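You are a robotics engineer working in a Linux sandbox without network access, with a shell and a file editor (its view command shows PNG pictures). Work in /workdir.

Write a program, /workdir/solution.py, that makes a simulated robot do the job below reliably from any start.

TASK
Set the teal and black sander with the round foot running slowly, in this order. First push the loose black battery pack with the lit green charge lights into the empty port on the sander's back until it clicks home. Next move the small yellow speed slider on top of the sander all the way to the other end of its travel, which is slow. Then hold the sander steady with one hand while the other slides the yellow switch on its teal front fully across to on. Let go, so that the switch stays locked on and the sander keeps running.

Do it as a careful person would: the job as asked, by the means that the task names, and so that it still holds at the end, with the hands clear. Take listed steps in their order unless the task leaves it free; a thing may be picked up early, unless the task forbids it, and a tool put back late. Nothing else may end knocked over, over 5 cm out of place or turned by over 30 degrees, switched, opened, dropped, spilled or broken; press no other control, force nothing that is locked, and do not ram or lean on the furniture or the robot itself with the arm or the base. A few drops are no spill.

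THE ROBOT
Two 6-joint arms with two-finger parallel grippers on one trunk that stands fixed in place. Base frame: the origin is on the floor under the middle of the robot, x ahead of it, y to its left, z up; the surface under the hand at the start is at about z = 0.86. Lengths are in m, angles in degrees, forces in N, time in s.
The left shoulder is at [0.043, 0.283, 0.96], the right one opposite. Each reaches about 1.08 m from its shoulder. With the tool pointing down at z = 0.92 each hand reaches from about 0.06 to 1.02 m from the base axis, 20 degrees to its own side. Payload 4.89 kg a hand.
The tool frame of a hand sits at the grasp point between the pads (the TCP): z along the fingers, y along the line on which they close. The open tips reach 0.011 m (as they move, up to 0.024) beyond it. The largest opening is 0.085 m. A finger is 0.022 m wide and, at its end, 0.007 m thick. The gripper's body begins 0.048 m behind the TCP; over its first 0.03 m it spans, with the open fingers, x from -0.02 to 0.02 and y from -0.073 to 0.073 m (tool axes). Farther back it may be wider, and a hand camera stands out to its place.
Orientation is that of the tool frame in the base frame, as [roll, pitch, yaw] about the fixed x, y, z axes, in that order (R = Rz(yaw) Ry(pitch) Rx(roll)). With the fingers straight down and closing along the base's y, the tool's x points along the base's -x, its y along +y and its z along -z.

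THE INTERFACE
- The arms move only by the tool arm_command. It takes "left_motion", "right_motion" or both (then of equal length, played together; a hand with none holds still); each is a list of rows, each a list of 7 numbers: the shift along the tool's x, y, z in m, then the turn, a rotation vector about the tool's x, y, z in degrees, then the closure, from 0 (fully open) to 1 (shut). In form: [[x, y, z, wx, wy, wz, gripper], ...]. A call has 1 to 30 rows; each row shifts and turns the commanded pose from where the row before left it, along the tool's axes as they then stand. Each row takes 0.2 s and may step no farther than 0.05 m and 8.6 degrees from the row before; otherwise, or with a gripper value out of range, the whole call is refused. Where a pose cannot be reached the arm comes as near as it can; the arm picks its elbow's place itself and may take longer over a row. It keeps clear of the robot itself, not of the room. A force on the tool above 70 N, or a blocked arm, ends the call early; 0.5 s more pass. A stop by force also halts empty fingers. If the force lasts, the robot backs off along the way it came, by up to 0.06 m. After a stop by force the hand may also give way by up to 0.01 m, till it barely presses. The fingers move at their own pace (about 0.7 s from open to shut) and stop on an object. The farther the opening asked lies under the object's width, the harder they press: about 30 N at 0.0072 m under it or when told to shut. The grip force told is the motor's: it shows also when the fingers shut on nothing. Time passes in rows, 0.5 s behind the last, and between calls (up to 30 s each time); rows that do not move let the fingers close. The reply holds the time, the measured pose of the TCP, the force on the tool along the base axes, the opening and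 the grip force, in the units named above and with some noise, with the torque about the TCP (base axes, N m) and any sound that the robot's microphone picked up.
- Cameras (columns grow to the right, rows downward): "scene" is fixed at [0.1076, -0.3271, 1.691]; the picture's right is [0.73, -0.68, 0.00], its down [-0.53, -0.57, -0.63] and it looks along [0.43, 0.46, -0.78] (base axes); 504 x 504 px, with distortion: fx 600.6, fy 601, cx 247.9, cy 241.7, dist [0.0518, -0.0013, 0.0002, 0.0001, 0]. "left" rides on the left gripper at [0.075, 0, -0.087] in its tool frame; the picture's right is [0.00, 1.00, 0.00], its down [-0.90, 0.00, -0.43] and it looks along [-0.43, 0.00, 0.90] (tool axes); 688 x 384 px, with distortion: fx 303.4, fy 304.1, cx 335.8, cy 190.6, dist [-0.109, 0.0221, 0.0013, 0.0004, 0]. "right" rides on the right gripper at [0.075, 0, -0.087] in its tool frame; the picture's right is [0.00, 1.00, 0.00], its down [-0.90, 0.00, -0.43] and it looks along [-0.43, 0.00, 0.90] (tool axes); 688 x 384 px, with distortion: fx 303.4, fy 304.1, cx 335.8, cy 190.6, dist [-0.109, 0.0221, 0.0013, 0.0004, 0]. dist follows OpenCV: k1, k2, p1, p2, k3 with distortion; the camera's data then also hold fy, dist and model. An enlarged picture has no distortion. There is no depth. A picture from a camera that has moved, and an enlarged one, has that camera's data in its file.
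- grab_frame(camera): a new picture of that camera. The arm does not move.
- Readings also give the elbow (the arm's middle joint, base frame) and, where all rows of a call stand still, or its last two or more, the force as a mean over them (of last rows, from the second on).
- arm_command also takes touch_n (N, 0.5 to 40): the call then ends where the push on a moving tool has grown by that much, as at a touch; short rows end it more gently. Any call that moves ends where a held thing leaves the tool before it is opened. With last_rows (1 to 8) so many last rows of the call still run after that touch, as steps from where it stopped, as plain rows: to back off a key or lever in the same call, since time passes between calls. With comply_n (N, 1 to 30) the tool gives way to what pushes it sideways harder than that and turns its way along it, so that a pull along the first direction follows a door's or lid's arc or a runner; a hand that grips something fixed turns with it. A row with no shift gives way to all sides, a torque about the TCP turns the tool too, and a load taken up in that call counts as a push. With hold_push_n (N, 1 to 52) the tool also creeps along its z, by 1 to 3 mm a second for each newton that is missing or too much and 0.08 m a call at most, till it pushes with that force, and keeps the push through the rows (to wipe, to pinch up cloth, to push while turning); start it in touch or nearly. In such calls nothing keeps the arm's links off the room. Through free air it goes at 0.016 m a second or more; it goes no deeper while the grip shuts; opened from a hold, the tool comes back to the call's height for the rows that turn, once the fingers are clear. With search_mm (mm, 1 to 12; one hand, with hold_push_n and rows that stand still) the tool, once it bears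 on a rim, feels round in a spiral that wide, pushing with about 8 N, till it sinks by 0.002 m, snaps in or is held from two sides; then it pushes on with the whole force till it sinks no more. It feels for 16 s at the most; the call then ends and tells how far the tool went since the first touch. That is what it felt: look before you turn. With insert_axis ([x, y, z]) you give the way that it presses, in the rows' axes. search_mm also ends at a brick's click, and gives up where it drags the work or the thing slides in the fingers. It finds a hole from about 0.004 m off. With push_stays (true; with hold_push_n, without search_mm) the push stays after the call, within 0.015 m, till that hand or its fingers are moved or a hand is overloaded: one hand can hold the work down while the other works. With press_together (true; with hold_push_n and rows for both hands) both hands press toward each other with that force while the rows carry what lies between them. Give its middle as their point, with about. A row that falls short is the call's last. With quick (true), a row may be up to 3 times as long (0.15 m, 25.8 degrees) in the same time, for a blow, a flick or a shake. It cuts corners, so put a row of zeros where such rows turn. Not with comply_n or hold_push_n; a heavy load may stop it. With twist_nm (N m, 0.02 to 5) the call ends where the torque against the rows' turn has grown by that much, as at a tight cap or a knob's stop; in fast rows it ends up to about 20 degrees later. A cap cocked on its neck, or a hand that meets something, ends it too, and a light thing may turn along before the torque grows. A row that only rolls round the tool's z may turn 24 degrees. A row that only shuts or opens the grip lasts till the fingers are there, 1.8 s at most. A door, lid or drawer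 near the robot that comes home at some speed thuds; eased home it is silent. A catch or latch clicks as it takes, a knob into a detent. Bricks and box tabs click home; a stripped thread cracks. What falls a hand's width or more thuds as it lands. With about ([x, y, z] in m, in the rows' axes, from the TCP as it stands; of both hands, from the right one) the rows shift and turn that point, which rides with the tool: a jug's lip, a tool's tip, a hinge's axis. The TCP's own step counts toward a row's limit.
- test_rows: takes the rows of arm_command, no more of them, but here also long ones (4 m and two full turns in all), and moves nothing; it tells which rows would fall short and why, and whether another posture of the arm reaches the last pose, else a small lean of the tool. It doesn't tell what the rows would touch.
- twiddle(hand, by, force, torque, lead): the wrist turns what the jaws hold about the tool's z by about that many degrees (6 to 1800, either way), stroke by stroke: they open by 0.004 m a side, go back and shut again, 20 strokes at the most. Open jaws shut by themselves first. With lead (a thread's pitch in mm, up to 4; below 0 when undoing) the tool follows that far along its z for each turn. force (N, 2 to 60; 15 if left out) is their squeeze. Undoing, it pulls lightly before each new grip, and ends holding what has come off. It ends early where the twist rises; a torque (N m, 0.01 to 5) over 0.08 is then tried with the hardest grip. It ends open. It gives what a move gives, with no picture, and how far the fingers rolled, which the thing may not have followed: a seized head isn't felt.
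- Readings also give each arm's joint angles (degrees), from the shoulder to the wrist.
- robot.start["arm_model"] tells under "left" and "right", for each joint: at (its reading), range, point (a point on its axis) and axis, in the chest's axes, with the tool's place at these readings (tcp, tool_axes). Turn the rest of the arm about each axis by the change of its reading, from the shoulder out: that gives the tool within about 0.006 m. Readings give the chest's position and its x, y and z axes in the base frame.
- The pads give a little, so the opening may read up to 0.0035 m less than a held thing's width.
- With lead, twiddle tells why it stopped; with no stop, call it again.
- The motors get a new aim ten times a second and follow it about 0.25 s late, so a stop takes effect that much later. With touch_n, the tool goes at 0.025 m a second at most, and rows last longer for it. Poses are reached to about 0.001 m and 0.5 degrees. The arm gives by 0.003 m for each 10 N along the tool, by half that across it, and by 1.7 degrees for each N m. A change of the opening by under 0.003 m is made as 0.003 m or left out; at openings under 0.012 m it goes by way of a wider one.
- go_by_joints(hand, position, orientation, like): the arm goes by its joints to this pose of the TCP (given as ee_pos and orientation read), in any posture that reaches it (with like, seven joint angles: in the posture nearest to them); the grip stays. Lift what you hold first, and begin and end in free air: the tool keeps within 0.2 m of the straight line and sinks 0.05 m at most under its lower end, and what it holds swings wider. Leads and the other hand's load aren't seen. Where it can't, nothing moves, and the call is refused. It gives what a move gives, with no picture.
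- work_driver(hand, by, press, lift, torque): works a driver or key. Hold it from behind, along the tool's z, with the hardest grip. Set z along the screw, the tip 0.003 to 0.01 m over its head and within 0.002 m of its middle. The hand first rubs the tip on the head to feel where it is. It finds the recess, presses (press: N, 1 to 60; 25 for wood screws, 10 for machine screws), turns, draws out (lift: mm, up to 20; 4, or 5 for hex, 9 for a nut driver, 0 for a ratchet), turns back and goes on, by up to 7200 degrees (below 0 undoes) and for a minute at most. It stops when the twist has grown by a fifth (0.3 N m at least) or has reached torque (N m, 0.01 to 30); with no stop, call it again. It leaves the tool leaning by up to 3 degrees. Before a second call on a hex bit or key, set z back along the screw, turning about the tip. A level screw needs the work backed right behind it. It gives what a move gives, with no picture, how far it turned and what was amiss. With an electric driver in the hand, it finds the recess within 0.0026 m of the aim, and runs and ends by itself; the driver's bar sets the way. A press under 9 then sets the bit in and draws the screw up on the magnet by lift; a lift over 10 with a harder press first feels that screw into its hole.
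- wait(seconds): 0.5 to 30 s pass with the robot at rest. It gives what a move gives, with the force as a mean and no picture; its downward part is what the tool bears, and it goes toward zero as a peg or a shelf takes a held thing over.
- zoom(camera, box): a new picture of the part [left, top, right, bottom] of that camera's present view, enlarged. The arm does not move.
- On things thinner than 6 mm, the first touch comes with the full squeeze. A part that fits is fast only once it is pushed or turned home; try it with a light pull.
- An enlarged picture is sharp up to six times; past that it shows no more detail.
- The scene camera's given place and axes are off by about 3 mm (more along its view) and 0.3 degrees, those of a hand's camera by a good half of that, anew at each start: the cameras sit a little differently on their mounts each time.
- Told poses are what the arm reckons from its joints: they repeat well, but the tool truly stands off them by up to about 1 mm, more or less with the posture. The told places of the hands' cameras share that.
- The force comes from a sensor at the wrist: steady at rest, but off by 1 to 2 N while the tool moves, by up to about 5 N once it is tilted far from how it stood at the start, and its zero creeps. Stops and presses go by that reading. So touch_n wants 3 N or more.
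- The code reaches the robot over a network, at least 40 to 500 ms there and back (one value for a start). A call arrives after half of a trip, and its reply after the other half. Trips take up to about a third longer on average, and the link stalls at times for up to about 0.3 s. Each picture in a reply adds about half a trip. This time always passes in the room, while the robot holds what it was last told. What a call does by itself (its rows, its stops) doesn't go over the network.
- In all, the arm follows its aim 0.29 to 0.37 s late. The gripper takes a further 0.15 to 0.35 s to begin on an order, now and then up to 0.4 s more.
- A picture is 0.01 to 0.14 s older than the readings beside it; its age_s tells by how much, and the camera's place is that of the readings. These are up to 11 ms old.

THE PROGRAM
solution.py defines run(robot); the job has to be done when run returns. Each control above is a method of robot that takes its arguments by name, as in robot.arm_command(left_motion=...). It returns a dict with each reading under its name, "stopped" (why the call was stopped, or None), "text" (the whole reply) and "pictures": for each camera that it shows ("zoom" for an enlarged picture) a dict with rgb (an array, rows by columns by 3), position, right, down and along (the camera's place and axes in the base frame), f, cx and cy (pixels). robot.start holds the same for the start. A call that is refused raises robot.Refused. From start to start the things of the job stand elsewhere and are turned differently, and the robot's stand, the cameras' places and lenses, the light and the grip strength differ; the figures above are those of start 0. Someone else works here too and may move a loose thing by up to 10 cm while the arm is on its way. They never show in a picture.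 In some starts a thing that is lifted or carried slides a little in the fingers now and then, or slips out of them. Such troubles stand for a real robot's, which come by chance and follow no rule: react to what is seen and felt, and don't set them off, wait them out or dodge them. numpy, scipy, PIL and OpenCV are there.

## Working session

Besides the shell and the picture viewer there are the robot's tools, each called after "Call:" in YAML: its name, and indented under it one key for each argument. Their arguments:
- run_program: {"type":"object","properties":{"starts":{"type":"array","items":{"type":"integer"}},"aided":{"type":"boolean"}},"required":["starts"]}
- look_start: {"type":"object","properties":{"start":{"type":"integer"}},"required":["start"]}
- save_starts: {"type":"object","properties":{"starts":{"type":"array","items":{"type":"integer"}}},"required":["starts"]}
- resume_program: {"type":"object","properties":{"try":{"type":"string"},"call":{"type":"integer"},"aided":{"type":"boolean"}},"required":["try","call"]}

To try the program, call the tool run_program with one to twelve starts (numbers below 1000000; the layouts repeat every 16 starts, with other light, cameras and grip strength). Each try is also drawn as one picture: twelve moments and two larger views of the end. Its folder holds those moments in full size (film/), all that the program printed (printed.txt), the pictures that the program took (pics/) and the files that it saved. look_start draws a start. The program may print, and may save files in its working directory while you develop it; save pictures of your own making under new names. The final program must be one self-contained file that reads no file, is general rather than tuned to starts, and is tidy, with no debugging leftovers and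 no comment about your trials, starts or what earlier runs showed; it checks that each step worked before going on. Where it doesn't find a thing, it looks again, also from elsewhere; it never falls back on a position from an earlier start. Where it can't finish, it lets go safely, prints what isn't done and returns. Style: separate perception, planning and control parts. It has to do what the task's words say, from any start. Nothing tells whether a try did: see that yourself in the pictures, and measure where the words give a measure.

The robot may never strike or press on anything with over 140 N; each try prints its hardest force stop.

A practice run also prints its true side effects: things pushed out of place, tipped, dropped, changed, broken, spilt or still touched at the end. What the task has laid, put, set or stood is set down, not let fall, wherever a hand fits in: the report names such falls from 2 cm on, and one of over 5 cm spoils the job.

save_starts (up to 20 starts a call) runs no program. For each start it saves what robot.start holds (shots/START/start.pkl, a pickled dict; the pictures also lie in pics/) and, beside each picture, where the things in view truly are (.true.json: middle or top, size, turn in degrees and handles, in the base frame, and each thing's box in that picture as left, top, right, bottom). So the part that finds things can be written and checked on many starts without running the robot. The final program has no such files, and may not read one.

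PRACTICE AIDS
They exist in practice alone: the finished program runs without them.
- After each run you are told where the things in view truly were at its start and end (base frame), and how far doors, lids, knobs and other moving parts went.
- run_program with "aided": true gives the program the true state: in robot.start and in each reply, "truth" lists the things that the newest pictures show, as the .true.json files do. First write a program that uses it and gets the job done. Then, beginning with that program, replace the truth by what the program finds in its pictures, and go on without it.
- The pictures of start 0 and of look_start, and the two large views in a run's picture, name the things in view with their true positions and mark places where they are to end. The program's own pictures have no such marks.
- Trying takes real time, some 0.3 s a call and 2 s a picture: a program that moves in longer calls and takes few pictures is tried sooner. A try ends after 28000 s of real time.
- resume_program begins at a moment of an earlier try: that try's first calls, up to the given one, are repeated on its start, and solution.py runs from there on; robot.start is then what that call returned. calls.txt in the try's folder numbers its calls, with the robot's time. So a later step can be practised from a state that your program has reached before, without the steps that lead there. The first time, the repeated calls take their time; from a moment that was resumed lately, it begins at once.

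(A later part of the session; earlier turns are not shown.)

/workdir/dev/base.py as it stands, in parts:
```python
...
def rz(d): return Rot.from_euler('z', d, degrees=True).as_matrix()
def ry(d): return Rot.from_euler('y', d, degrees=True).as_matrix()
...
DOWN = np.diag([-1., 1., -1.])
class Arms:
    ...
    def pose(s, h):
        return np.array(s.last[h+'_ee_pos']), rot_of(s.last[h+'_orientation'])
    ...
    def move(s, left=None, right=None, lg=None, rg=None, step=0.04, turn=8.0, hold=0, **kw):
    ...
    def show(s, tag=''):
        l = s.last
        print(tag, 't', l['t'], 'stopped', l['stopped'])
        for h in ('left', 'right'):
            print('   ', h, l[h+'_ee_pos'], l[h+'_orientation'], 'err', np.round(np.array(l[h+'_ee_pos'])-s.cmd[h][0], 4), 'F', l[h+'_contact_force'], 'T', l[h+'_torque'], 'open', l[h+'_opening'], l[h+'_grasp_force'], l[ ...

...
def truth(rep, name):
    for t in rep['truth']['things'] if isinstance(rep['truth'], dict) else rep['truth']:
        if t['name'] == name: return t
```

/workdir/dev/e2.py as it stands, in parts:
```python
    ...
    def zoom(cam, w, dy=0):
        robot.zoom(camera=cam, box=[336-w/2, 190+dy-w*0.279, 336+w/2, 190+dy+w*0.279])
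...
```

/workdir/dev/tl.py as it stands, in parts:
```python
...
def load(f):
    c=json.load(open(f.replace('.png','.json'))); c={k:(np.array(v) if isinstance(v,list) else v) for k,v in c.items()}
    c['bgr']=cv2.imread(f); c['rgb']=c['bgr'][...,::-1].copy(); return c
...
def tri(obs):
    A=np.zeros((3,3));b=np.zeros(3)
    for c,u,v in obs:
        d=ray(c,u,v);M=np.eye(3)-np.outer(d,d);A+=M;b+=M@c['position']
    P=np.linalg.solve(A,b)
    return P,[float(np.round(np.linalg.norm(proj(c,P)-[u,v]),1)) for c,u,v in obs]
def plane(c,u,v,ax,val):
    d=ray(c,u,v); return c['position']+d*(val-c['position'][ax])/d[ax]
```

```bash
cd /workdir; python3 -c "
import cv2,glob,numpy as np
fs=sorted(glob.glob('runs/003_start15/pics/*zoom.png'));print(fs)
ims=[cv2.imread(f)[::-1,::-1] for f in fs]
print([i.shape for i in ims])
ims=[cv2.copyMakeBorder((255*(i/255.)**0.6).astype('uint8'),0,384-i.shape[0],0,688-i.shape[1],0) for i in ims]
cv2.imwrite('v/a.png',np.vstack([np.hstack(ims[i:i+2]) for i in range(0,10,2)]))
"
```

```text
['runs/003_start15/pics/004_zoom.png', 'runs/003_start15/pics/006_zoom.png', 'runs/003_start15/pics/009_zoom.png', 'runs/003_start15/pics/011_zoom.png', 'runs/003_start15/pics/016_zoom.png', 'runs/003_start15/pics/020_zoom.png', 'runs/003_start15/pics/023_zoom.png', 'runs/003_start15/pics/025_zoom.png', 'runs/003_start15/pics/028_zoom.png', 'runs/003_start15/pics/031_zoom.png']
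[(382, 688, 3), (382, 688, 3), (382, 688, 3), (382, 688, 3), (382, 688, 3), (382, 688, 3), (382, 688, 3), (382, 688, 3), (382, 688, 3), (382, 688, 3)]
```

View /workdir/v/a.png

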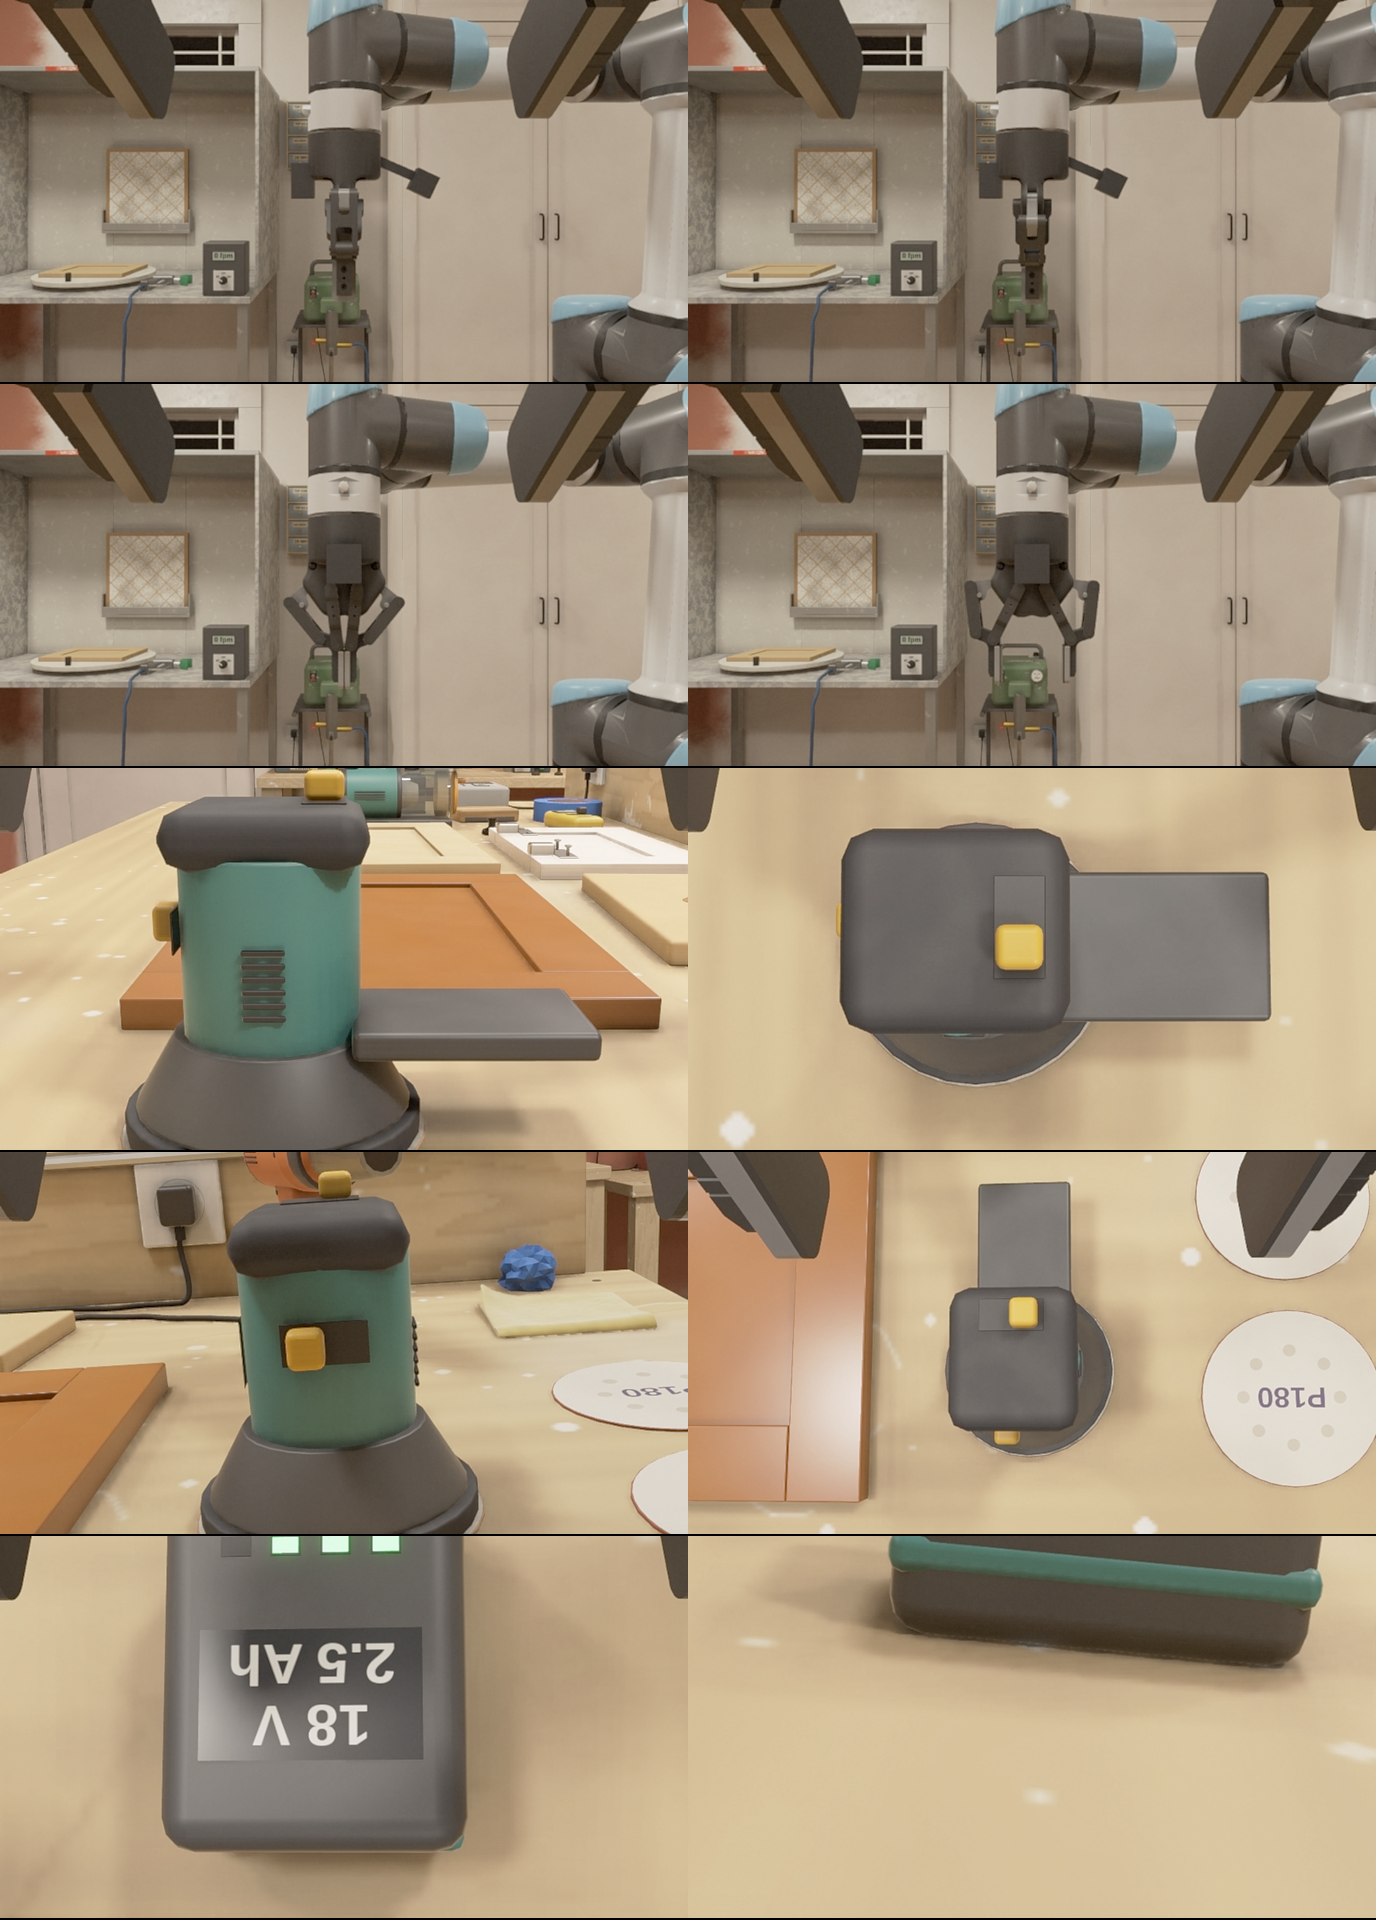

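```bash
cd /workdir; python3 -c "
import sys; sys.path.insert(0,'dev')
from tl import *
np.set_printoptions(precision=4,suppress=True)
fs=sorted(glob.glob('runs/003_start15/pics/*zoom.png')); C=[load(f) for f in fs]
def o(i,X,Y):
    x=X-688*(i%2); y=Y-384*(i//2); return (C[i],687-x,381-y)
T=np.array([0.45,-0.15,1.1])
for n,p in dict(cam_low=(0,427,198),cam_out=(0,440,176),cam_in=(0,406,188),cam_top=(0,418,166),box_low_out=(0,291,198),box_low_in=(0,313,198),box_top=(0,291,162),bodyL=(0,308,150),bodyR=(0,380,150),bodylow=(0,313,180),tipclosed=(1,1033,298)).items(): print(n,plane(*o(*p),1,-0.15)-T)
for n,p in dict(elbowL=(2,283,604),elbowR=(2,405,604),tipL=(2,335,688),tipR=(2,353,688),kneeL=(2,318,645),kneeR=(2,370,645),oL=(3,968,635),oR=(3,1098,635),oLtop=(3,968,582),palm=(3,1033,620),oLtip=(3,990,682)).items(): print(n,plane(*o(*p),1,-0.15)-T)
F=np.array([0.62,0,0])
for n,p in dict(bodyfront=(4,181,960),bodyback=(4,360,960),capfront=(4,157,840),capback=(4,370,840),swtip=(4,153,920),sl_top=(4,325,771),footL=(4,126,1110)).items(): print(n,plane(*o(*p),1,0.0)-F)
for n,p in dict(plate_top=(4,600,1034),plate_bot=(4,600,1060),plate_near=(4,354,1036),capside_top=(4,260,815),capside_bot=(4,260,862)).items(): print(n,plane(*o(*p),1,-0.03)-F)
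for n,p in dict(capF=(5,841,930),capB=(5,1070,930),capL=(5,950,829),capR=(5,950,1032)).items(): print(n,plane(*o(*p),2,0.986)-F)
for n,p in dict(capF=(7,1010,1430),capB=(7,1010,1287),capL=(7,949,1360),capR=(7,1077,1360)).items(): print(n,plane(*o(*p),2,0.986)-F)
for n,p in dict(a=(5,1269,873),b=(5,1271,1020),c=(7,979,1184),d=(7,1070,1183)).items(): print(n,plane(*o(*p),2,0.909)-F)
print(tri([o(5,1269,873),o(7,979,1184),o(4,571,990)]),tri([o(5,1271,1020),o(7,1070,1183),o(4,600,1034)]))
for n,p in dict(a=(5,995,947),b=(5,1043,947),c=(5,1019,924),d=(5,1019,970)).items(): print('slider',n,plane(*o(*p),2,1.004)-F)
for n,p in dict(a=(6,285,1349),b=(6,325,1349),c=(6,305,1327),d=(6,305,1371)).items(): print('switch',n,plane(*o(*p),0,0.578)-F)
for n,p in dict(a=(6,243,1349),b=(6,413,1349)).items(): print('body',n,plane(*o(*p),0,0.615)-F)
for n,p in dict(a=(9,890,1555),b=(9,1322,1588),c=(9,1100,1555),d=(9,1100,1585),e=(9,1100,1652)).items(): print('band',n,plane(*o(*p),1,-0.031))
for n,p in dict(a=(8,164,1750),b=(8,466,1750),c=(8,300,1850)).items(): print('bat',n,plane(*o(*p),2,0.899))
"
```

```text
cam_low [-0.0857  0.      0.0823]
cam_out [-0.0989  0.      0.1048]
cam_in [-0.0642  0.      0.0924]
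cam_top [-0.0764  0.      0.115 ]
box_low_out [0.0534 0.     0.082 ]
box_low_in [0.0309 0.     0.082 ]
box_top [0.0534 0.     0.1188]
bodyL [0.0361 0.     0.1311]
bodyR [-0.0376  0.      0.1312]
bodylow [0.0309 0.     0.1004]
tipclosed [-0.0021  0.     -0.0202]
elbowL [0.0614 0.     0.0594]
elbowR [-0.0633  0.      0.0597]
tipL [ 0.0081  0.     -0.0263]
tipR [-0.0103  0.     -0.0263]
kneeL [0.0256 0.     0.0176]
kneeR [-0.0276  0.      0.0177]
oL [0.0644 0.     0.0277]
oR [-0.0685  0.      0.028 ]
oLtop [0.0646 0.     0.0819]
palm [-0.002   0.      0.0432]
oLtip [ 0.0418  0.     -0.0203]
bodyfront [-0.0358  0.      0.9297]
bodyback [0.0371 0.     0.9297]
capfront [-0.0431  0.      0.9786]
capback [0.0408 0.     0.9786]
swtip [-0.0463  0.      0.9464]
sl_top [0.0232 0.     1.0053]
footL [-0.0622  0.      0.8636]
plate_top [ 0.1281 -0.03    0.9086]
plate_bot [ 0.1289 -0.03    0.898 ]
plate_near [ 0.0343 -0.03    0.9078]
capside_top [ 0.0004 -0.03    0.9913]
capside_bot [ 0.     -0.03    0.9744]
capF [-0.0378 -0.0019  0.986 ]
capB [ 0.04   -0.0019  0.986 ]
capL [-0.001   0.0328  0.986 ]
capR [-0.0006 -0.0365  0.986 ]
capF [-0.0401 -0.      0.986 ]
capB [0.0371 0.0003 0.986 ]
capL [-0.0026  0.0333  0.986 ]
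capR [-0.0029 -0.0359  0.986 ]
a [0.1292 0.0295 0.909 ]
b [ 0.129  -0.0335  0.909 ]
c [0.1253 0.0298 0.909 ]
d [ 0.1245 -0.0333  0.909 ]
(array([0.7494, 0.0298, 0.9071]), [0.8, 4.7, 6.5]) (array([ 0.7468, -0.0334,  0.9095]), [4.9, 3.5, 1.1])
slider a [ 0.0152 -0.0089  1.004 ]
slider b [ 0.0305 -0.0089  1.004 ]
slider c [ 0.0229 -0.0015  1.004 ]
slider d [ 0.0229 -0.0163  1.004 ]
switch a [-0.042   0.0135  0.9449]
switch b [-0.042  -0.0016  0.9439]
switch c [-0.042   0.0053  0.953 ]
switch d [-0.042   0.0066  0.9358]
body a [-0.005   0.0346  0.9362]
body b [-0.005  -0.0373  0.9317]
band a [ 0.3619 -0.031   0.8734]
band b [ 0.4405 -0.031   0.8751]
band c [ 0.3997 -0.031   0.8771]
band d [ 0.4003 -0.031   0.8717]
band e [ 0.4017 -0.031   0.8592]
bat a [0.38   0.0296 0.899 ]
bat b [ 0.3797 -0.0315  0.899 ]
bat c [0.3599 0.0017 0.899 ]
```

```bash
cd /workdir; cat > dev/e3.py <<'EOF'
def tr(rep):
    t = rep['truth']; t = t['things'] if isinstance(t, dict) else t
    for x in t:
        if x['name'] in ('sander', 'battery pack'): print('      ', x['name'], x['centre'], x['yaw'], x['tilt'])
        elif x['name'].startswith('sander'): print('      ', x['name'], x['centre'], x['now'])
def run(robot):
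    A = Arms(robot)
    foot = np.array([0.62, 0, 0.0]); bat = np.array([0.4, 0, 0.0]); psi = 0
    S = lambda u, v, z: foot + rz(psi) @ np.array([u, v, z])
    RD = rz(psi) @ DOWN; RF = rz(psi) @ ry(-60) @ DOWN
    A.move(left=([0.45, 0.3, 1.15], DOWN), right=[(bat+[0.005, 0, 1.0], DOWN), (bat+[0.005, 0, 0.896], DOWN)], hold=1)
    A.move(rg=1.0, hold=2); A.show('grip')
    robot.grab_frame(camera='right')
    A.move(right=[(bat+[0.005, 0, 0.92], DOWN), (S(-0.15, -0.16, 0.955), RD), (S(0.115, -0.16, 0.955), RD)], hold=2); A.show('staged')
    ax = RF[:, 2]; g = S(-0.02, 0, 0.984)
    A.move(left=[(g-0.08*ax+[0, 0.05, 0.03], RF), (g-0.06*ax, RF), (g, RF)], hold=2); A.show('left at')
    tr(robot.grab_frame(camera='left'))
    A.move(lg=1.0, hold=3); A.show('left grip')
    A.move(right=(S(0.115, 0, 0.955), RD), step=0.025, hold=2); A.show('over')
    tr(robot.grab_frame(camera='right'))
    A.move(right=(S(0.115, 0, 0.94), RD), step=0.001, touch_n=4); A.show('down'); print(A.last['text'][:300])
    tr(robot.zoom(camera='scene', box=[40, 230, 240, 430]))
    z = A.pose('right')[0][2]+0.001
    for u in np.arange(0.11, 0.07, -0.005):
        A.move(right=(S(u, 0, z), RD), step=0.002, touch_n=20, hold=2); A.show('slide %.3f' % u); print([l for l in A.last['text'].split('\n') if 'sound' in l or 'lick' in l])
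        if A.last['stopped']: break
    print(A.last['text'])
    tr(robot.zoom(camera='scene', box=[40, 230, 240, 430]))
    tr(robot.grab_frame(camera='right'))
EOF
cat dev/base.py dev/e3.py > solution.py
```

```text
(no output)
```

Call:
run_program:
  starts: [15]
  aided: true

```text
start 15: the program ran to its end; ended at 23 s after 14 calls; force stops 1, the hardest at 95 N; side effects: sander is still touched; picture: runs/004_start15/film.png
truly, at the start (base frame, m): sander middle [0.653, 0.0, 0.929], turned -90.0 degrees; sander speed slider middle [0.642, -0.007, 1.002], slid to 0.014 (shut 0.0, open 0.014); sander switch middle [0.578, 0.007, 0.947], slid to 0.0 (shut 0.0, open 0.014); battery pack middle [0.4, 0.0, 0.882], turned 90.0 degrees; used sanding disc middle [0.62, 0.0, 0.861], turned 90.0 degrees; varnished door middle [0.675, 0.335, 0.869], turned 90.0 degrees; new sanding disc middle [0.6, -0.19, 0.861], turned 90.0 degrees; new sanding disc middle [0.75, -0.19, 0.861], turned 90.0 degrees; heat gun middle [0.875, 0.008, 0.949], turned -65.0 degrees
truly, at the end (base frame, m): sander middle [0.678, 0.022, 0.929], turned -87.0 degrees; sander speed slider middle [0.668, 0.014, 1.002], slid to 0.014 (shut 0.0, open 0.014); sander switch middle [0.602, 0.025, 0.947], slid to -0.0 (shut 0.0, open 0.014); used sanding disc middle [0.645, 0.02, 0.861], turned 93.0 degrees; new sanding disc middle [0.6, -0.19, 0.861], turned 90.0 degrees; battery pack middle [0.41, -0.02, 0.882], turned 89.0 degrees; new sanding disc middle [0.75, -0.19, 0.861], turned 90.0 degrees; heat gun middle [0.875, 0.008, 0.949], turned -65.0 degrees; varnished door middle [0.675, 0.335, 0.869], turned 90.0 degrees; tack cloth middle [0.96, -0.18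, 0.863], its own corners [[1.02, -0.241, 0.861], [1.021, -0.236, 0.863], [1.018, -0.236, 0.864], [1.014, -0.24, 0.866]], 27% lying open
truly, parts that move: sander speed slider slides from 0 (shut) to 14 (open) mm: 14 at the start, 14 to 14 on the way, 14 at the end; sander switch slides from 0 (shut) to 14 (open) mm: 0 at the start, 0 to 0 on the way, -0 at the end
0 [21.6, 15.1, 0.0, 103.1, 121.7, 90.2, 18.6]
t: 19.5
left_ee_pos: [0.6202, 0.0156, 0.9842]
left_orientation: [179.6, 59.1, -177.4]
left_contact_force: [-2.1, 2.3, -0.3]
left_torque: [-0.15, -0.18, -0.21]
left_opening: 0.0698
left_grasp_force: 28.9
left_joint angles: [35.4, 30.2, 0.0, 109.5, 192.3, 122.2, 21.9]
left_elbow: [0.2301, 0.2909, 1.32
       sander [0.674, 0.019, 0.929] -87.0 0
       sander speed slider [0.663, 0.011, 1.002] 0.014
       sander switch [0.598, 0.022, 0.947] 0.0
       battery pack [0.41, -0.02, 0.882] 89.0 0
slide 0.110 t 22.4 stopped stopped in row 9 (right hand): the force on the tool changed by as much as was asked (hand on the other arm); the commanded pose now lies on the row's line, as far along as the tool got
    left [0.6248, 0.0188, 0.9837] [179.6, 58.9, -177.0] err [ 0.0248  0.0188 -0.0003] F [0.1, 3.2, -0.9] T [-0.12, -0.21, -0.15] open 0.0698 28.7 [35.0, 30.2, 0.0, 109.1, 191.7, 122.2, 22.1]
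    right [0.549, -0.0835, 0.9497] [178.5, 5.0, -176.1] err [0. 0. 0.] F [-0.4, -0.1, -0.9] T [-0.08, -0.01, 0.03] open 0.0 23.6 [21.5, 15.4, 0.0, 103.3, 123.9, 90.1, 17.5]
[]
t: 22.4
left_ee_pos: [0.6248, 0.0188, 0.9837]
left_orientation: [179.6, 58.9, -177.0]
left_contact_force: [0.1, 3.2, -0.9]
left_torque: [-0.12, -0.21, -0.15]
left_opening: 0.0698
left_grasp_force: 28.7
left_joint angles: [35.0, 30.2, 0.0, 109.1, 191.7, 122.2, 22.1]
left_elbow: [0.2312, 0.2919, 1.327]
right_ee_pos: [0.549, -0.0835, 0.9497]
right_orientation: [178.5, 5.0, -176.1]
right_contact_force: [-0.4, -0.1, -0.9]
right_torque: [-0.08, -0.01, 0.03]
right_opening: 0.0
right_grasp_force: 23.6
right_joint angles: [21.5, 15.4, 0.0, 103.3, 123.9, 90.1, 17.5]
right_elbow: [0.1619, -0.372, 1.3698]
right joints allow a turn about the tool's z of: [150.0, -190.0]
chest position: [-0.0002, -0.0, 0.96]
chest axes: [[1.0, 0.0, 0.0], [0.0, 1.0, 0.0], [0.0, 0.0, 1.0]]
stops so far: 1, the hardest at 95 N
stopped in row 9 (right hand): the force on the tool changed by as much as was asked (hand on the other arm); the commanded pose now lies on the row's line, as far along as the tool got
       sander [0.678, 0.022, 0.929] -87.0 0
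       sander speed slider [0.668, 0.014, 1.002] 0.014
       sander switch [0.602, 0.025, 0.947] 0.0
       battery pack [0.41, -0.02, 0.882] 89.0 0
       sander [0.678, 0.022, 0.929] -87.0 0
       sander speed slider [0.668, 0.015, 1.002] 0.014
       sander switch [0.602, 0.025, 0.947] 0.0
       battery pack [0.41, -0.02, 0.882] 89.0 0
```

```bash
cd /workdir; head -40 runs/004_start15/printed.txt | cut -c1-330
```

```text
grip t 6.4 stopped None
    left [0.4499, 0.2999, 1.1499] [180.0, 0.0, 180.0] err [-0.0001 -0.0001 -0.0001] F [0.0, 0.0, 0.2] T [-0.02, -0.02, 0.02] open 0.0853 0.1 [-2.1, -14.5, 0.0, 101.5, 87.0, 90.0, -2.1]
    right [0.4048, -0.0004, 0.8959] [179.9, 0.0, 180.0] err [-0.0002 -0.0004 -0.0001] F [0.0, -1.0, 1.0] T [-0.05, 0.03, 0.0] open 0.0619 28.7 [36.3, 15.1, 0.0, 111.3, 126.4, 89.9, 36.3]
staged t 8.8 stopped stopped in row 5 (right hand): the held thing left the tool; the commanded pose is now the measured one
    left [0.45, 0.2997, 1.1499] [180.0, 0.0, 180.0] err [ 0.     -0.0003 -0.0001] F [-0.2, 0.1, 0.3] T [-0.03, -0.02, 0.01] open 0.0853 0.0 [-2.1, -14.5, 0.0, 101.5, 87.0, 90.0, -2.1]
    right [0.4553, -0.1231, 0.9468] [179.8, -0.2, -179.9] err [0. 0. 0.] F [0.6, 0.0, -0.1] T [-0.03, 0.08, 0.0] open 0.0115 0.4 [21.1, 4.8, 0.0, 114.9, 119.6, 89.8, 21.0]
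left at t 12.6 stopped None
    left [0.5994, 0.0003, 0.9837] [179.7, 60.1, 179.7] err [-0.0006  0.0003 -0.0003] F [-1.7, 1.3, -0.5] T [-0.15, -0.16, -0.12] open 0.0853 0.0 [37.3, 29.9, 0.0, 111.2, 195.2, 121.7, 20.7]
    right [0.4554, -0.1231, 0.9467] [-180.0, -0.2, -179.9] err [ 0.0001  0.     -0.0001] F [0.4, -0.1, 0.0] T [0.02, 0.06, 0.0] open 0.0 23.3 [21.1, 4.9, 0.0, 114.8, 119.5, 89.9, 21.1]
       sander [0.653, 0.0, 0.929] -90.0 0
       sander speed slider [0.642, -0.007, 1.002] 0.014
       sander switch [0.578, 0.007, 0.947] 0.0
       battery pack [0.41, -0.02, 0.882] 89.0 0
left grip t 15.4 stopped None
    left [0.5992, -0.0001, 0.9838] [179.7, 60.1, 179.6] err [-0.0008 -0.0001 -0.0002] F [-1.7, 1.2, -0.8] T [-0.15, -0.2, -0.15] open 0.0698 29.0 [37.3, 29.9, 0.0, 111.2, 195.2, 121.7, 20.6]
    right [0.4553, -0.1231, 0.9467] [-180.0, -0.2, -179.9] err [ 0.      0.     -0.0001] F [0.4, 0.1, 0.1] T [-0.01, 0.06, 0.01] open 0.0 22.9 [21.1, 4.9, 0.0, 114.8, 119.5, 90.0, 21.1]
over t 17.5 stopped stopped in row 7 (right hand): the force on the tool passed its limit at 95 N (the readings are from after the stop) (hand on the other arm); the commanded pose is now the measured one
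    left [0.6188, 0.0155, 0.9841] [179.6, 58.9, -178.1] err [0.0188 0.0155 0.0001] F [-2.4, 1.9, 0.5] T [-0.07, 0.04, -0.15] open 0.0698 28.8 [35.3, 29.9, 0.0, 109.8, 192.4, 121.5, 21.5]
    right [0.5432, -0.0849, 0.9495] [178.1, 5.9, -175.9] err [0. 0. 0.] F [-1.5, 0.6, -0.7] T [-0.12, -0.1, -0.03] open 0.0 23.5 [21.5, 14.3, 0.0, 105.1, 125.7, 89.9, 17.3]
       sander [0.674, 0.019, 0.929] -87.0 0
       sander speed slider [0.663, 0.011, 1.002] 0.014
       sander switch [0.598, 0.022, 0.947] 0.0
       battery pack [0.41, -0.02, 0.882] 89.0 0
down t 19.5 stopped stopped in row 4 (right hand): the force on the tool changed by as much as was asked (hand on the other arm); the commanded pose now lies on the row's line, as far along as the tool got
    left [0.6202, 0.0156, 0.9842] [179.6, 59.1, -177.4] err [0.0202 0.0156 0.0002] F [-2.1, 2.3, -0.3] T [-0.15, -0.18, -0.21] open 0.0698 28.9 [35.4, 30.2, 0.0, 109.5, 192.3, 122.2, 21.9]
    right [0.5416, -0.0866, 0.9494] [179.1, 3.4, -177.0] err [0. 0. 0.] F [-1.0, -1.0, -0.8] T [0.07, -0.07, 0.03] open 0.0 23.0 [21.6, 15.1, 0.0, 103.1, 121.7, 90.2, 18.6]
t: 19.5
left_ee_pos: [0.6202, 0.0156, 0.9842]
left_orientation: [179.6, 59.1, -177.4]
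left_contact_force: [-2.1, 2.3, -0.3]
left_torque: [-0.15, -0.18, -0.21]
left_opening: 0.0698
left_grasp_force: 28.9
left_joint angles: [35.4, 30.2, 0.0, 109.5, 192.3, 122.2, 21.9]
left_elbow: [0.2301, 0.2909, 1.32
       sander [0.674, 0.019, 0.929] -87.0 0
       sander speed slider [0.663, 0.011, 1.002] 0.014
       sander switch [0.598, 0.022, 0.947] 0.0
       battery pack [0.41, -0.02, 0.882] 89.0 0
slide 0.110 t 22.4 stopped stopped in row 9 (right hand): the force on the tool changed by as much as was asked (hand on the other arm); the commanded pose now lies on the row's line, as far along as the tool got
```

View /workdir/runs/004_start15/film.png

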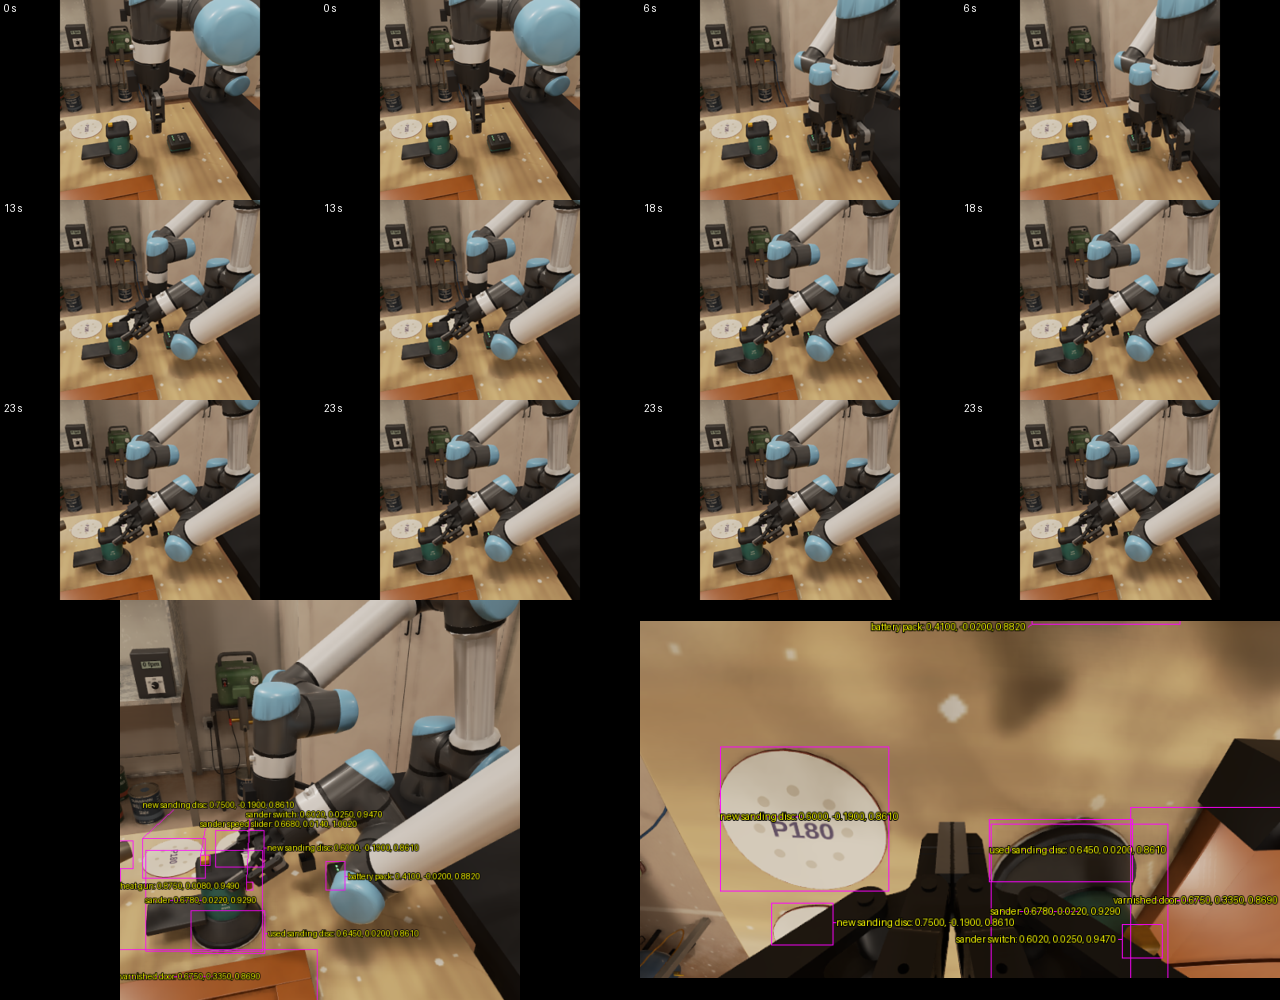

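```bash
cd /workdir; cat >> dev/base.py <<'EOF'
def tr(rep):
    t = rep['truth']; t = t['things'] if isinstance(t, dict) else t
    for x in t:
        if x['name'] in ('sander', 'battery pack'): print('      ', x['name'], x['centre'], x['yaw'], x['tilt'])
        elif x['name'].startswith('sander'): print('      ', x['name'], x['centre'], x['now'])
def extra(rep):
    for l in rep['text'].split('\n'):
        if not l.startswith(('t:', 'left', 'right', 'chest')): print('   >>', l)
EOF
cat > dev/e3.py <<'EOF'
def run(robot):
    A = Arms(robot)
    foot = np.array([0.62, 0, 0.0]); psi = 0
    S = lambda u, v, z: foot + rz(psi) @ np.array([u, v, z])
    RD = rz(psi) @ DOWN; RF = rz(psi) @ ry(-60) @ DOWN
    def go(**k):
        A.move(**k)
        assert not A.last['stopped'], A.last['stopped']
    for k in range(3):
        b = truth(robot.grab_frame(camera='scene'), 'battery pack'); bat = np.array(b['centre'])*[1, 1, 0]; RB = rz(b['yaw']-90) @ DOWN
        go(left=([0.45, 0.3, 1.15], DOWN), right=[(bat+[0.0, 0, 1.0], RB), (bat+[0.0, 0, 0.893], RB)], hold=1, rg=0.0)
        go(rg=1.0, hold=2); A.show('grip')
        robot.grab_frame(camera='right')
        A.move(right=[(bat+[0.0, 0, 0.91], RB), (S(-0.15, -0.16, 0.91), RD), (S(0.0, -0.16, 0.91), RD), (S(0.115, -0.16, 0.952), RD)], hold=2, step=0.025); A.show('staged')
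        if not A.last['stopped']: break
        p, R = A.cmd['right']
        go(right=(p+[0, 0, 0.12], R))
    tr(robot.grab_frame(camera='right'))
    ax = RF[:, 2]; g = S(-0.02, 0, 0.984)
    go(left=[(g-0.08*ax+[0, 0.05, 0.03], RF), (g-0.06*ax, RF), (g, RF)], hold=2); A.show('left at')
    tr(robot.grab_frame(camera='left'))
    go(lg=1.0, hold=3); A.show('left grip')
    go(right=(S(0.115, 0, 0.952), RD), step=0.025, hold=2); A.show('over')
    tr(robot.grab_frame(camera='right'))
    A.move(right=(S(0.115, 0, 0.935), RD), step=0.001, touch_n=4); A.show('down'); extra(A.last)
    tr(robot.zoom(camera='scene', box=[40, 230, 240, 430]))
    z = A.pose('right')[0][2]+0.001
    for u in np.arange(0.11, 0.07, -0.005):
        A.move(right=(S(u, 0, z), RD), step=0.002, touch_n=20, hold=2); A.show('slide %.3f' % u); extra(A.last)
        if A.last['stopped']: break
    tr(robot.zoom(camera='scene', box=[40, 230, 240, 430]))
    tr(robot.grab_frame(camera='right'))
EOF
cat dev/base.py dev/e3.py > solution.py
```

```text
(no output)
```

Call:
run_program:
  starts: [15]
  aided: true

```text
start 15: the program ran to its end; ended at 43 s after 23 calls; force stops 0; side effects: sander is still touched; pack sander is still touched; picture: runs/005_start15/film.png
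truly, at the start (base frame, m): sander middle [0.653, 0.0, 0.929], turned -90.0 degrees; sander speed slider middle [0.642, -0.007, 1.002], slid to 0.014 (shut 0.0, open 0.014); sander switch middle [0.578, 0.007, 0.947], slid to 0.0 (shut 0.0, open 0.014); battery pack middle [0.4, 0.0, 0.882], turned 90.0 degrees; used sanding disc middle [0.62, 0.0, 0.861], turned 90.0 degrees; varnished door middle [0.675, 0.335, 0.869], turned 90.0 degrees; new sanding disc middle [0.6, -0.19, 0.861], turned 90.0 degrees; new sanding disc middle [0.75, -0.19, 0.861], turned 90.0 degrees; heat gun middle [0.875, 0.008, 0.949], turned -65.0 degrees
truly, at the end (base frame, m): sander middle [0.65, 0.0, 0.929], turned -90.0 degrees; sander speed slider middle [0.639, -0.007, 1.002], slid to 0.014 (shut 0.0, open 0.014); sander switch middle [0.574, 0.007, 0.947], slid to 0.0 (shut 0.0, open 0.014); battery pack middle [0.7, -0.001, 0.935], turned 90.0 degrees; used sanding disc middle [0.617, 0.0, 0.861], turned 90.0 degrees; heat gun middle [0.875, 0.008, 0.949], turned -65.0 degrees; new sanding disc middle [0.75, -0.19, 0.861], turned 90.0 degrees; new sanding disc middle [0.6, -0.19, 0.861], turned 90.0 degrees; tack cloth middle [0.96, -0.18, 0.863], its own corners [[1.02, -0.241, 0.861], [1.021, -0.236, 0.863], [1.018, -0.236, 0.864], [1.014, -0.24, 0.866]], 27% lying open; varnished door middle [0.675, 0.335, 0.869], turned 90.0 degrees; ball of used tape middle [1.085, -0.178, 0.881], turned 90.0 degrees
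truly, parts that move: sander speed slider slides from 0 (shut) to 14 (open) mm: 14 at the start, 14 to 14 on the way, 14 at the end; sander switch slides from 0 (shut) to 14 (open) mm: 0 at the start, 0 to 0 on the way, 0 at the end
03, 0.0] open 0.0619 28.9 [22.6, 42.7, 0.0, 59.8, 102.5, 90.0, 22.6]
slide 0.095 t 33.4 stopped None
    left [0.5994, 0.0001, 0.9846] [179.9, 60.1, 180.0] err [-0.0006  0.0001  0.0006] F [-2.0, 1.1, -0.3] T [-0.15, -0.17, -0.16] open 0.0698 29.6 [37.4, 29.8, 0.0, 111.1, 195.0, 121.8, 20.9]
    right [0.7148, 0.0005, 0.946] [179.9, 0.0, 180.0] err [-0.0002  0.0005 -0.0001] F [0.4, -0.1, -4.2] T [0.01, 0.06, 0.01] open 0.0619 28.6 [22.8, 42.0, 0.0, 61.0, 103.0, 90.0, 22.8]
slide 0.090 t 35.5 stopped None
    left [0.5994, 0.0001, 0.9846] [179.9, 60.1, 180.0] err [-0.0006  0.0001  0.0006] F [-2.3, 1.1, -0.3] T [-0.16, -0.18, -0.16] open 0.0698 29.1 [37.4, 29.8, 0.0, 111.1, 195.0, 121.8, 20.9]
    right [0.7096, 0.0005, 0.9461] [180.0, 0.0, 180.0] err [-0.0004  0.0005  0.    ] F [0.1, -0.5, -3.9] T [0.06, 0.01, 0.0] open 0.0619 28.5 [22.9, 41.4, 0.0, 62.1, 103.4, 90.0, 22.9]
slide 0.085 t 37.6 stopped None
    left [0.5995, 0.0001, 0.9846] [179.9, 60.1, 180.0] err [-0.0005  0.0001  0.0006] F [-1.2, 1.5, -0.9] T [-0.18, -0.27, -0.19] open 0.0698 28.7 [37.4, 29.8, 0.0, 111.1, 195.1, 121.8, 20.8]
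    right [0.705, 0.0006, 0.9464] [179.9, 0.0, 180.0] err [0.     0.0006 0.0003] F [-0.4, -0.5, -1.9] T [0.06, 0.07, 0.01] open 0.0619 28.8 [23.1, 40.8, 0.0, 63.0, 103.8, 89.9, 23.1]
slide 0.080 t 39.6 stopped None
    left [0.5985, -0.0002, 0.9846] [179.9, 60.1, 179.8] err [-0.0015 -0.0002  0.0006] F [-4.9, 1.4, -0.6] T [-0.18, -0.24, -0.27] open 0.0698 29.2 [37.4, 29.8, 0.0, 111.3, 195.2, 121.7, 20.7]
    right [0.7023, -0.0002, 0.9466] [179.9, 0.6, -180.0] err [ 0.0023 -0.0002  0.0005] F [8.9, 0.5, -1.5] T [0.12, -0.15, 0.0] open 0.0619 29.0 [23.1, 40.0, 0.0, 64.4, 105.0, 90.1, 23.2]
slide 0.075 t 41.6 stopped None
    left [0.5962, -0.0004, 0.9849] [179.9, 60.1, 179.8] err [-0.0038 -0.0004  0.0009] F [-11.3, 1.2, -0.5] T [-0.14, -0.19, -0.13] open 0.0698 29.2 [37.6, 29.6, 0.0, 111.5, 195.1, 121.9, 20.9]
    right [0.6993, -0.0006, 0.9468] [179.9, 1.1, 179.9] err [ 0.0043 -0.0006  0.0007] F [15.3, 0.7, -2.3] T [0.05, -0.37, -0.01] open 0.0619 29.0 [23.3, 39.4, 0.0, 65.5, 106.0, 90.3, 23.4]
       sander [0.65, 0.0, 0.929] -90.0 0
       sander speed slider [0.639, -0.007, 1.002] 0.014
       sander switch [0.574, 0.007, 0.947] 0.0
       battery pack [0.7, -0.001, 0.935] 90.0 1
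       sander [0.65, 0.0, 0.929] -90.0 0
       sander speed slider [0.639, -0.007, 1.002] 0.014
       sander switch [0.574, 0.007, 0.947] 0.0
       battery pack [0.7, -0.001, 0.935] 90.0 1
```

```bash
cd /workdir; cat $(ls -d runs/* | tail -1)/printed.txt | cut -c1-190
```

```text
grip t 6.1 stopped None
    left [0.45, 0.2993, 1.1496] [180.0, 0.0, 180.0] err [ 0.     -0.0007 -0.0004] F [0.2, 0.5, 0.2] T [-0.1, 0.01, 0.02] open 0.0853 0.1 [-2.0, -14.4, 0.0, 101.5, 87.1, 90.0, -2.0]
    right [0.3993, -0.0001, 0.8935] [179.9, 0.0, 180.0] err [-0.0007 -0.0001  0.0005] F [-1.2, -0.5, 0.6] T [-0.11, -0.08, 0.0] open 0.0619 28.8 [36.7, 14.9, 0.0, 112.0, 126.9, 90.0, 36.7]
staged t 11.9 stopped None
    left [0.4501, 0.2993, 1.1495] [180.0, 0.0, 180.0] err [ 0.0001 -0.0007 -0.0005] F [0.2, 0.4, 0.0] T [-0.09, 0.01, 0.01] open 0.0853 0.1 [-2.0, -14.4, 0.0, 101.5, 87.1, 90.0, -2.0]
    right [0.734, -0.161, 0.9517] [180.0, 0.0, 180.0] err [-0.001  -0.001  -0.0003] F [0.3, 0.0, -4.0] T [-0.02, 0.04, 0.01] open 0.0619 28.7 [10.3, 33.7, 0.0, 74.0, 107.8, 90.0, 10.3]
       sander [0.653, 0.0, 0.929] -90.0 0
       sander speed slider [0.642, -0.007, 1.002] 0.014
       sander switch [0.578, 0.007, 0.947] 0.0
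       battery pack [0.735, -0.161, 0.94] 90.0 0
left at t 16.2 stopped None
    left [0.5996, 0.0006, 0.9844] [179.9, 60.0, -180.0] err [-0.0004  0.0006  0.0004] F [-2.2, 1.8, -0.3] T [-0.19, -0.17, -0.2] open 0.0853 0.1 [37.3, 29.8, 0.0, 111.2, 194.9, 121.9, 20.9]
    right [0.7339, -0.161, 0.9517] [179.9, 0.0, 180.0] err [-0.0011 -0.001  -0.0003] F [-0.1, 0.1, -4.0] T [-0.02, -0.02, 0.01] open 0.0619 28.9 [10.3, 33.7, 0.0, 74.0, 107.8, 90.0, 10.3]
       sander [0.653, 0.0, 0.929] -90.0 0
       sander speed slider [0.642, -0.007, 1.002] 0.014
       sander switch [0.578, 0.007, 0.947] 0.0
       battery pack [0.735, -0.161, 0.94] 90.0 0
left grip t 18.9 stopped None
    left [0.5994, 0.0001, 0.9846] [179.9, 60.1, 180.0] err [-0.0006  0.0001  0.0006] F [-2.0, 1.0, -0.3] T [-0.15, -0.17, -0.15] open 0.0698 28.6 [37.4, 29.8, 0.0, 111.1, 195.0, 121.8, 20.9]
    right [0.7339, -0.161, 0.9517] [179.9, 0.0, 180.0] err [-0.0011 -0.001  -0.0003] F [0.0, 0.0, -4.2] T [0.0, -0.01, 0.02] open 0.0619 29.0 [10.3, 33.7, 0.0, 74.0, 107.8, 90.0, 10.3]
over t 21.7 stopped None
    left [0.5994, 0.0001, 0.9846] [179.9, 60.1, 180.0] err [-0.0006  0.0001  0.0006] F [-2.6, 1.3, -0.2] T [-0.16, -0.18, -0.16] open 0.0698 28.8 [37.4, 29.8, 0.0, 111.1, 195.0, 121.8, 20.9]
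    right [0.734, -0.0, 0.9513] [179.9, 0.0, 180.0] err [-0.001  -0.     -0.0007] F [0.6, -0.4, -3.4] T [0.05, 0.06, 0.0] open 0.0619 28.7 [22.2, 44.4, 0.0, 56.0, 100.4, 89.9, 22.2]
       sander [0.653, 0.0, 0.929] -90.0 0
       sander speed slider [0.642, -0.007, 1.002] 0.014
       sander switch [0.578, 0.007, 0.947] 0.0
       battery pack [0.735, 0.0, 0.94] 90.0 0
down t 25.0 stopped stopped in row 11 (right hand): the force on the tool changed by as much as was asked; the commanded pose now lies on the row's line, as far along as the tool got
    left [0.5994, 0.0001, 0.9846] [179.9, 60.1, 180.0] err [-0.0006  0.0001  0.0006] F [-2.2, 1.4, -0.1] T [-0.15, -0.2, -0.18] open 0.0698 28.5 [37.4, 29.8, 0.0, 111.1, 194.9, 121.8, 20.9]
    right [0.7345, -0.0002, 0.9451] [180.0, 0.0, 180.0] err [0. 0. 0.] F [0.6, -0.3, -1.4] T [0.03, 0.12, -0.02] open 0.0619 29.1 [22.2, 44.6, 0.0, 56.5, 101.1, 90.0, 22.2]
   >> stopped in row 11 (right hand): the force on the tool changed by as much as was asked; the commanded pose now lies on the row's line, as far along as the tool got
       sander [0.653, 0.0, 0.929] -90.0 0
       sander speed slider [0.642, -0.007, 1.002] 0.014
       sander switch [0.578, 0.007, 0.947] 0.0
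       battery pack [0.735, 0.0, 0.934] 90.0 0
slide 0.110 t 27.5 stopped None
    left [0.5994, 0.0001, 0.9846] [179.9, 60.1, 180.0] err [-0.0006  0.0001  0.0006] F [-2.4, 1.5, 0.1] T [-0.18, -0.12, -0.19] open 0.0698 28.6 [37.4, 29.8, 0.0, 111.1, 195.0, 121.8, 20.9]
    right [0.7303, -0.0001, 0.9457] [179.9, 0.0, 180.0] err [ 0.0003 -0.0001 -0.0004] F [0.6, -0.3, -3.6] T [0.04, 0.07, 0.01] open 0.0619 29.2 [22.3, 44.0, 0.0, 57.5, 101.5, 90.0, 22.3]
slide 0.105 t 29.5 stopped None
    left [0.5994, 0.0001, 0.9846] [179.9, 60.1, 180.0] err [-0.0006  0.0001  0.0006] F [-2.4, 1.2, -0.5] T [-0.14, -0.21, -0.15] open 0.0698 28.4 [37.4, 29.8, 0.0, 111.1, 195.0, 121.8, 20.9]
    right [0.7252, -0.0, 0.9455] [180.0, 0.0, 180.0] err [ 0.0002 -0.     -0.0006] F [0.5, -0.4, -3.9] T [0.06, 0.06, 0.0] open 0.0619 28.7 [22.5, 43.3, 0.0, 58.7, 102.0, 90.0, 22.5]
slide 0.100 t 31.5 stopped None
    left [0.5994, 0.0001, 0.9846] [179.9, 60.1, 180.0] err [-0.0006  0.0001  0.0006] F [-2.0, 1.2, -0.6] T [-0.16, -0.19, -0.18] open 0.0698 28.5 [37.4, 29.8, 0.0, 111.1, 195.0, 121.8, 20.9]
    right [0.7201, 0.0003, 0.9457] [180.0, 0.0, 180.0] err [ 0.0001  0.0003 -0.0004] F [0.1, -0.2, -3.8] T [0.02, 0.03, 0.0] open 0.0619 28.9 [22.6, 42.7, 0.0, 59.8, 102.5, 90.0, 22.6]
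slide 0.095 t 33.4 stopped None
    left [0.5994, 0.0001, 0.9846] [179.9, 60.1, 180.0] err [-0.0006  0.0001  0.0006] F [-2.0, 1.1, -0.3] T [-0.15, -0.17, -0.16] open 0.0698 29.6 [37.4, 29.8, 0.0, 111.1, 195.0, 121.8, 20.9]
    right [0.7148, 0.0005, 0.946] [179.9, 0.0, 180.0] err [-0.0002  0.0005 -0.0001] F [0.4, -0.1, -4.2] T [0.01, 0.06, 0.01] open 0.0619 28.6 [22.8, 42.0, 0.0, 61.0, 103.0, 90.0, 22.8]
slide 0.090 t 35.5 stopped None
    left [0.5994, 0.0001, 0.9846] [179.9, 60.1, 180.0] err [-0.0006  0.0001  0.0006] F [-2.3, 1.1, -0.3] T [-0.16, -0.18, -0.16] open 0.0698 29.1 [37.4, 29.8, 0.0, 111.1, 195.0, 121.8, 20.9]
    right [0.7096, 0.0005, 0.9461] [180.0, 0.0, 180.0] err [-0.0004  0.0005  0.    ] F [0.1, -0.5, -3.9] T [0.06, 0.01, 0.0] open 0.0619 28.5 [22.9, 41.4, 0.0, 62.1, 103.4, 90.0, 22.9]
slide 0.085 t 37.6 stopped None
    left [0.5995, 0.0001, 0.9846] [179.9, 60.1, 180.0] err [-0.0005  0.0001  0.0006] F [-1.2, 1.5, -0.9] T [-0.18, -0.27, -0.19] open 0.0698 28.7 [37.4, 29.8, 0.0, 111.1, 195.1, 121.8, 20.8]
    right [0.705, 0.0006, 0.9464] [179.9, 0.0, 180.0] err [0.     0.0006 0.0003] F [-0.4, -0.5, -1.9] T [0.06, 0.07, 0.01] open 0.0619 28.8 [23.1, 40.8, 0.0, 63.0, 103.8, 89.9, 23.1]
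slide 0.080 t 39.6 stopped None
    left [0.5985, -0.0002, 0.9846] [179.9, 60.1, 179.8] err [-0.0015 -0.0002  0.0006] F [-4.9, 1.4, -0.6] T [-0.18, -0.24, -0.27] open 0.0698 29.2 [37.4, 29.8, 0.0, 111.3, 195.2, 121.7, 20.7
    right [0.7023, -0.0002, 0.9466] [179.9, 0.6, -180.0] err [ 0.0023 -0.0002  0.0005] F [8.9, 0.5, -1.5] T [0.12, -0.15, 0.0] open 0.0619 29.0 [23.1, 40.0, 0.0, 64.4, 105.0, 90.1, 23.2]
slide 0.075 t 41.6 stopped None
    left [0.5962, -0.0004, 0.9849] [179.9, 60.1, 179.8] err [-0.0038 -0.0004  0.0009] F [-11.3, 1.2, -0.5] T [-0.14, -0.19, -0.13] open 0.0698 29.2 [37.6, 29.6, 0.0, 111.5, 195.1, 121.9, 20.
    right [0.6993, -0.0006, 0.9468] [179.9, 1.1, 179.9] err [ 0.0043 -0.0006  0.0007] F [15.3, 0.7, -2.3] T [0.05, -0.37, -0.01] open 0.0619 29.0 [23.3, 39.4, 0.0, 65.5, 106.0, 90.3, 23.4]
       sander [0.65, 0.0, 0.929] -90.0 0
       sander speed slider [0.639, -0.007, 1.002] 0.014
       sander switch [0.574, 0.007, 0.947] 0.0
       battery pack [0.7, -0.001, 0.935] 90.0 1
       sander [0.65, 0.0, 0.929] -90.0 0
       sander speed slider [0.639, -0.007, 1.002] 0.014
       sander switch [0.574, 0.007, 0.947] 0.0
       battery pack [0.7, -0.001, 0.935] 90.0 1
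```

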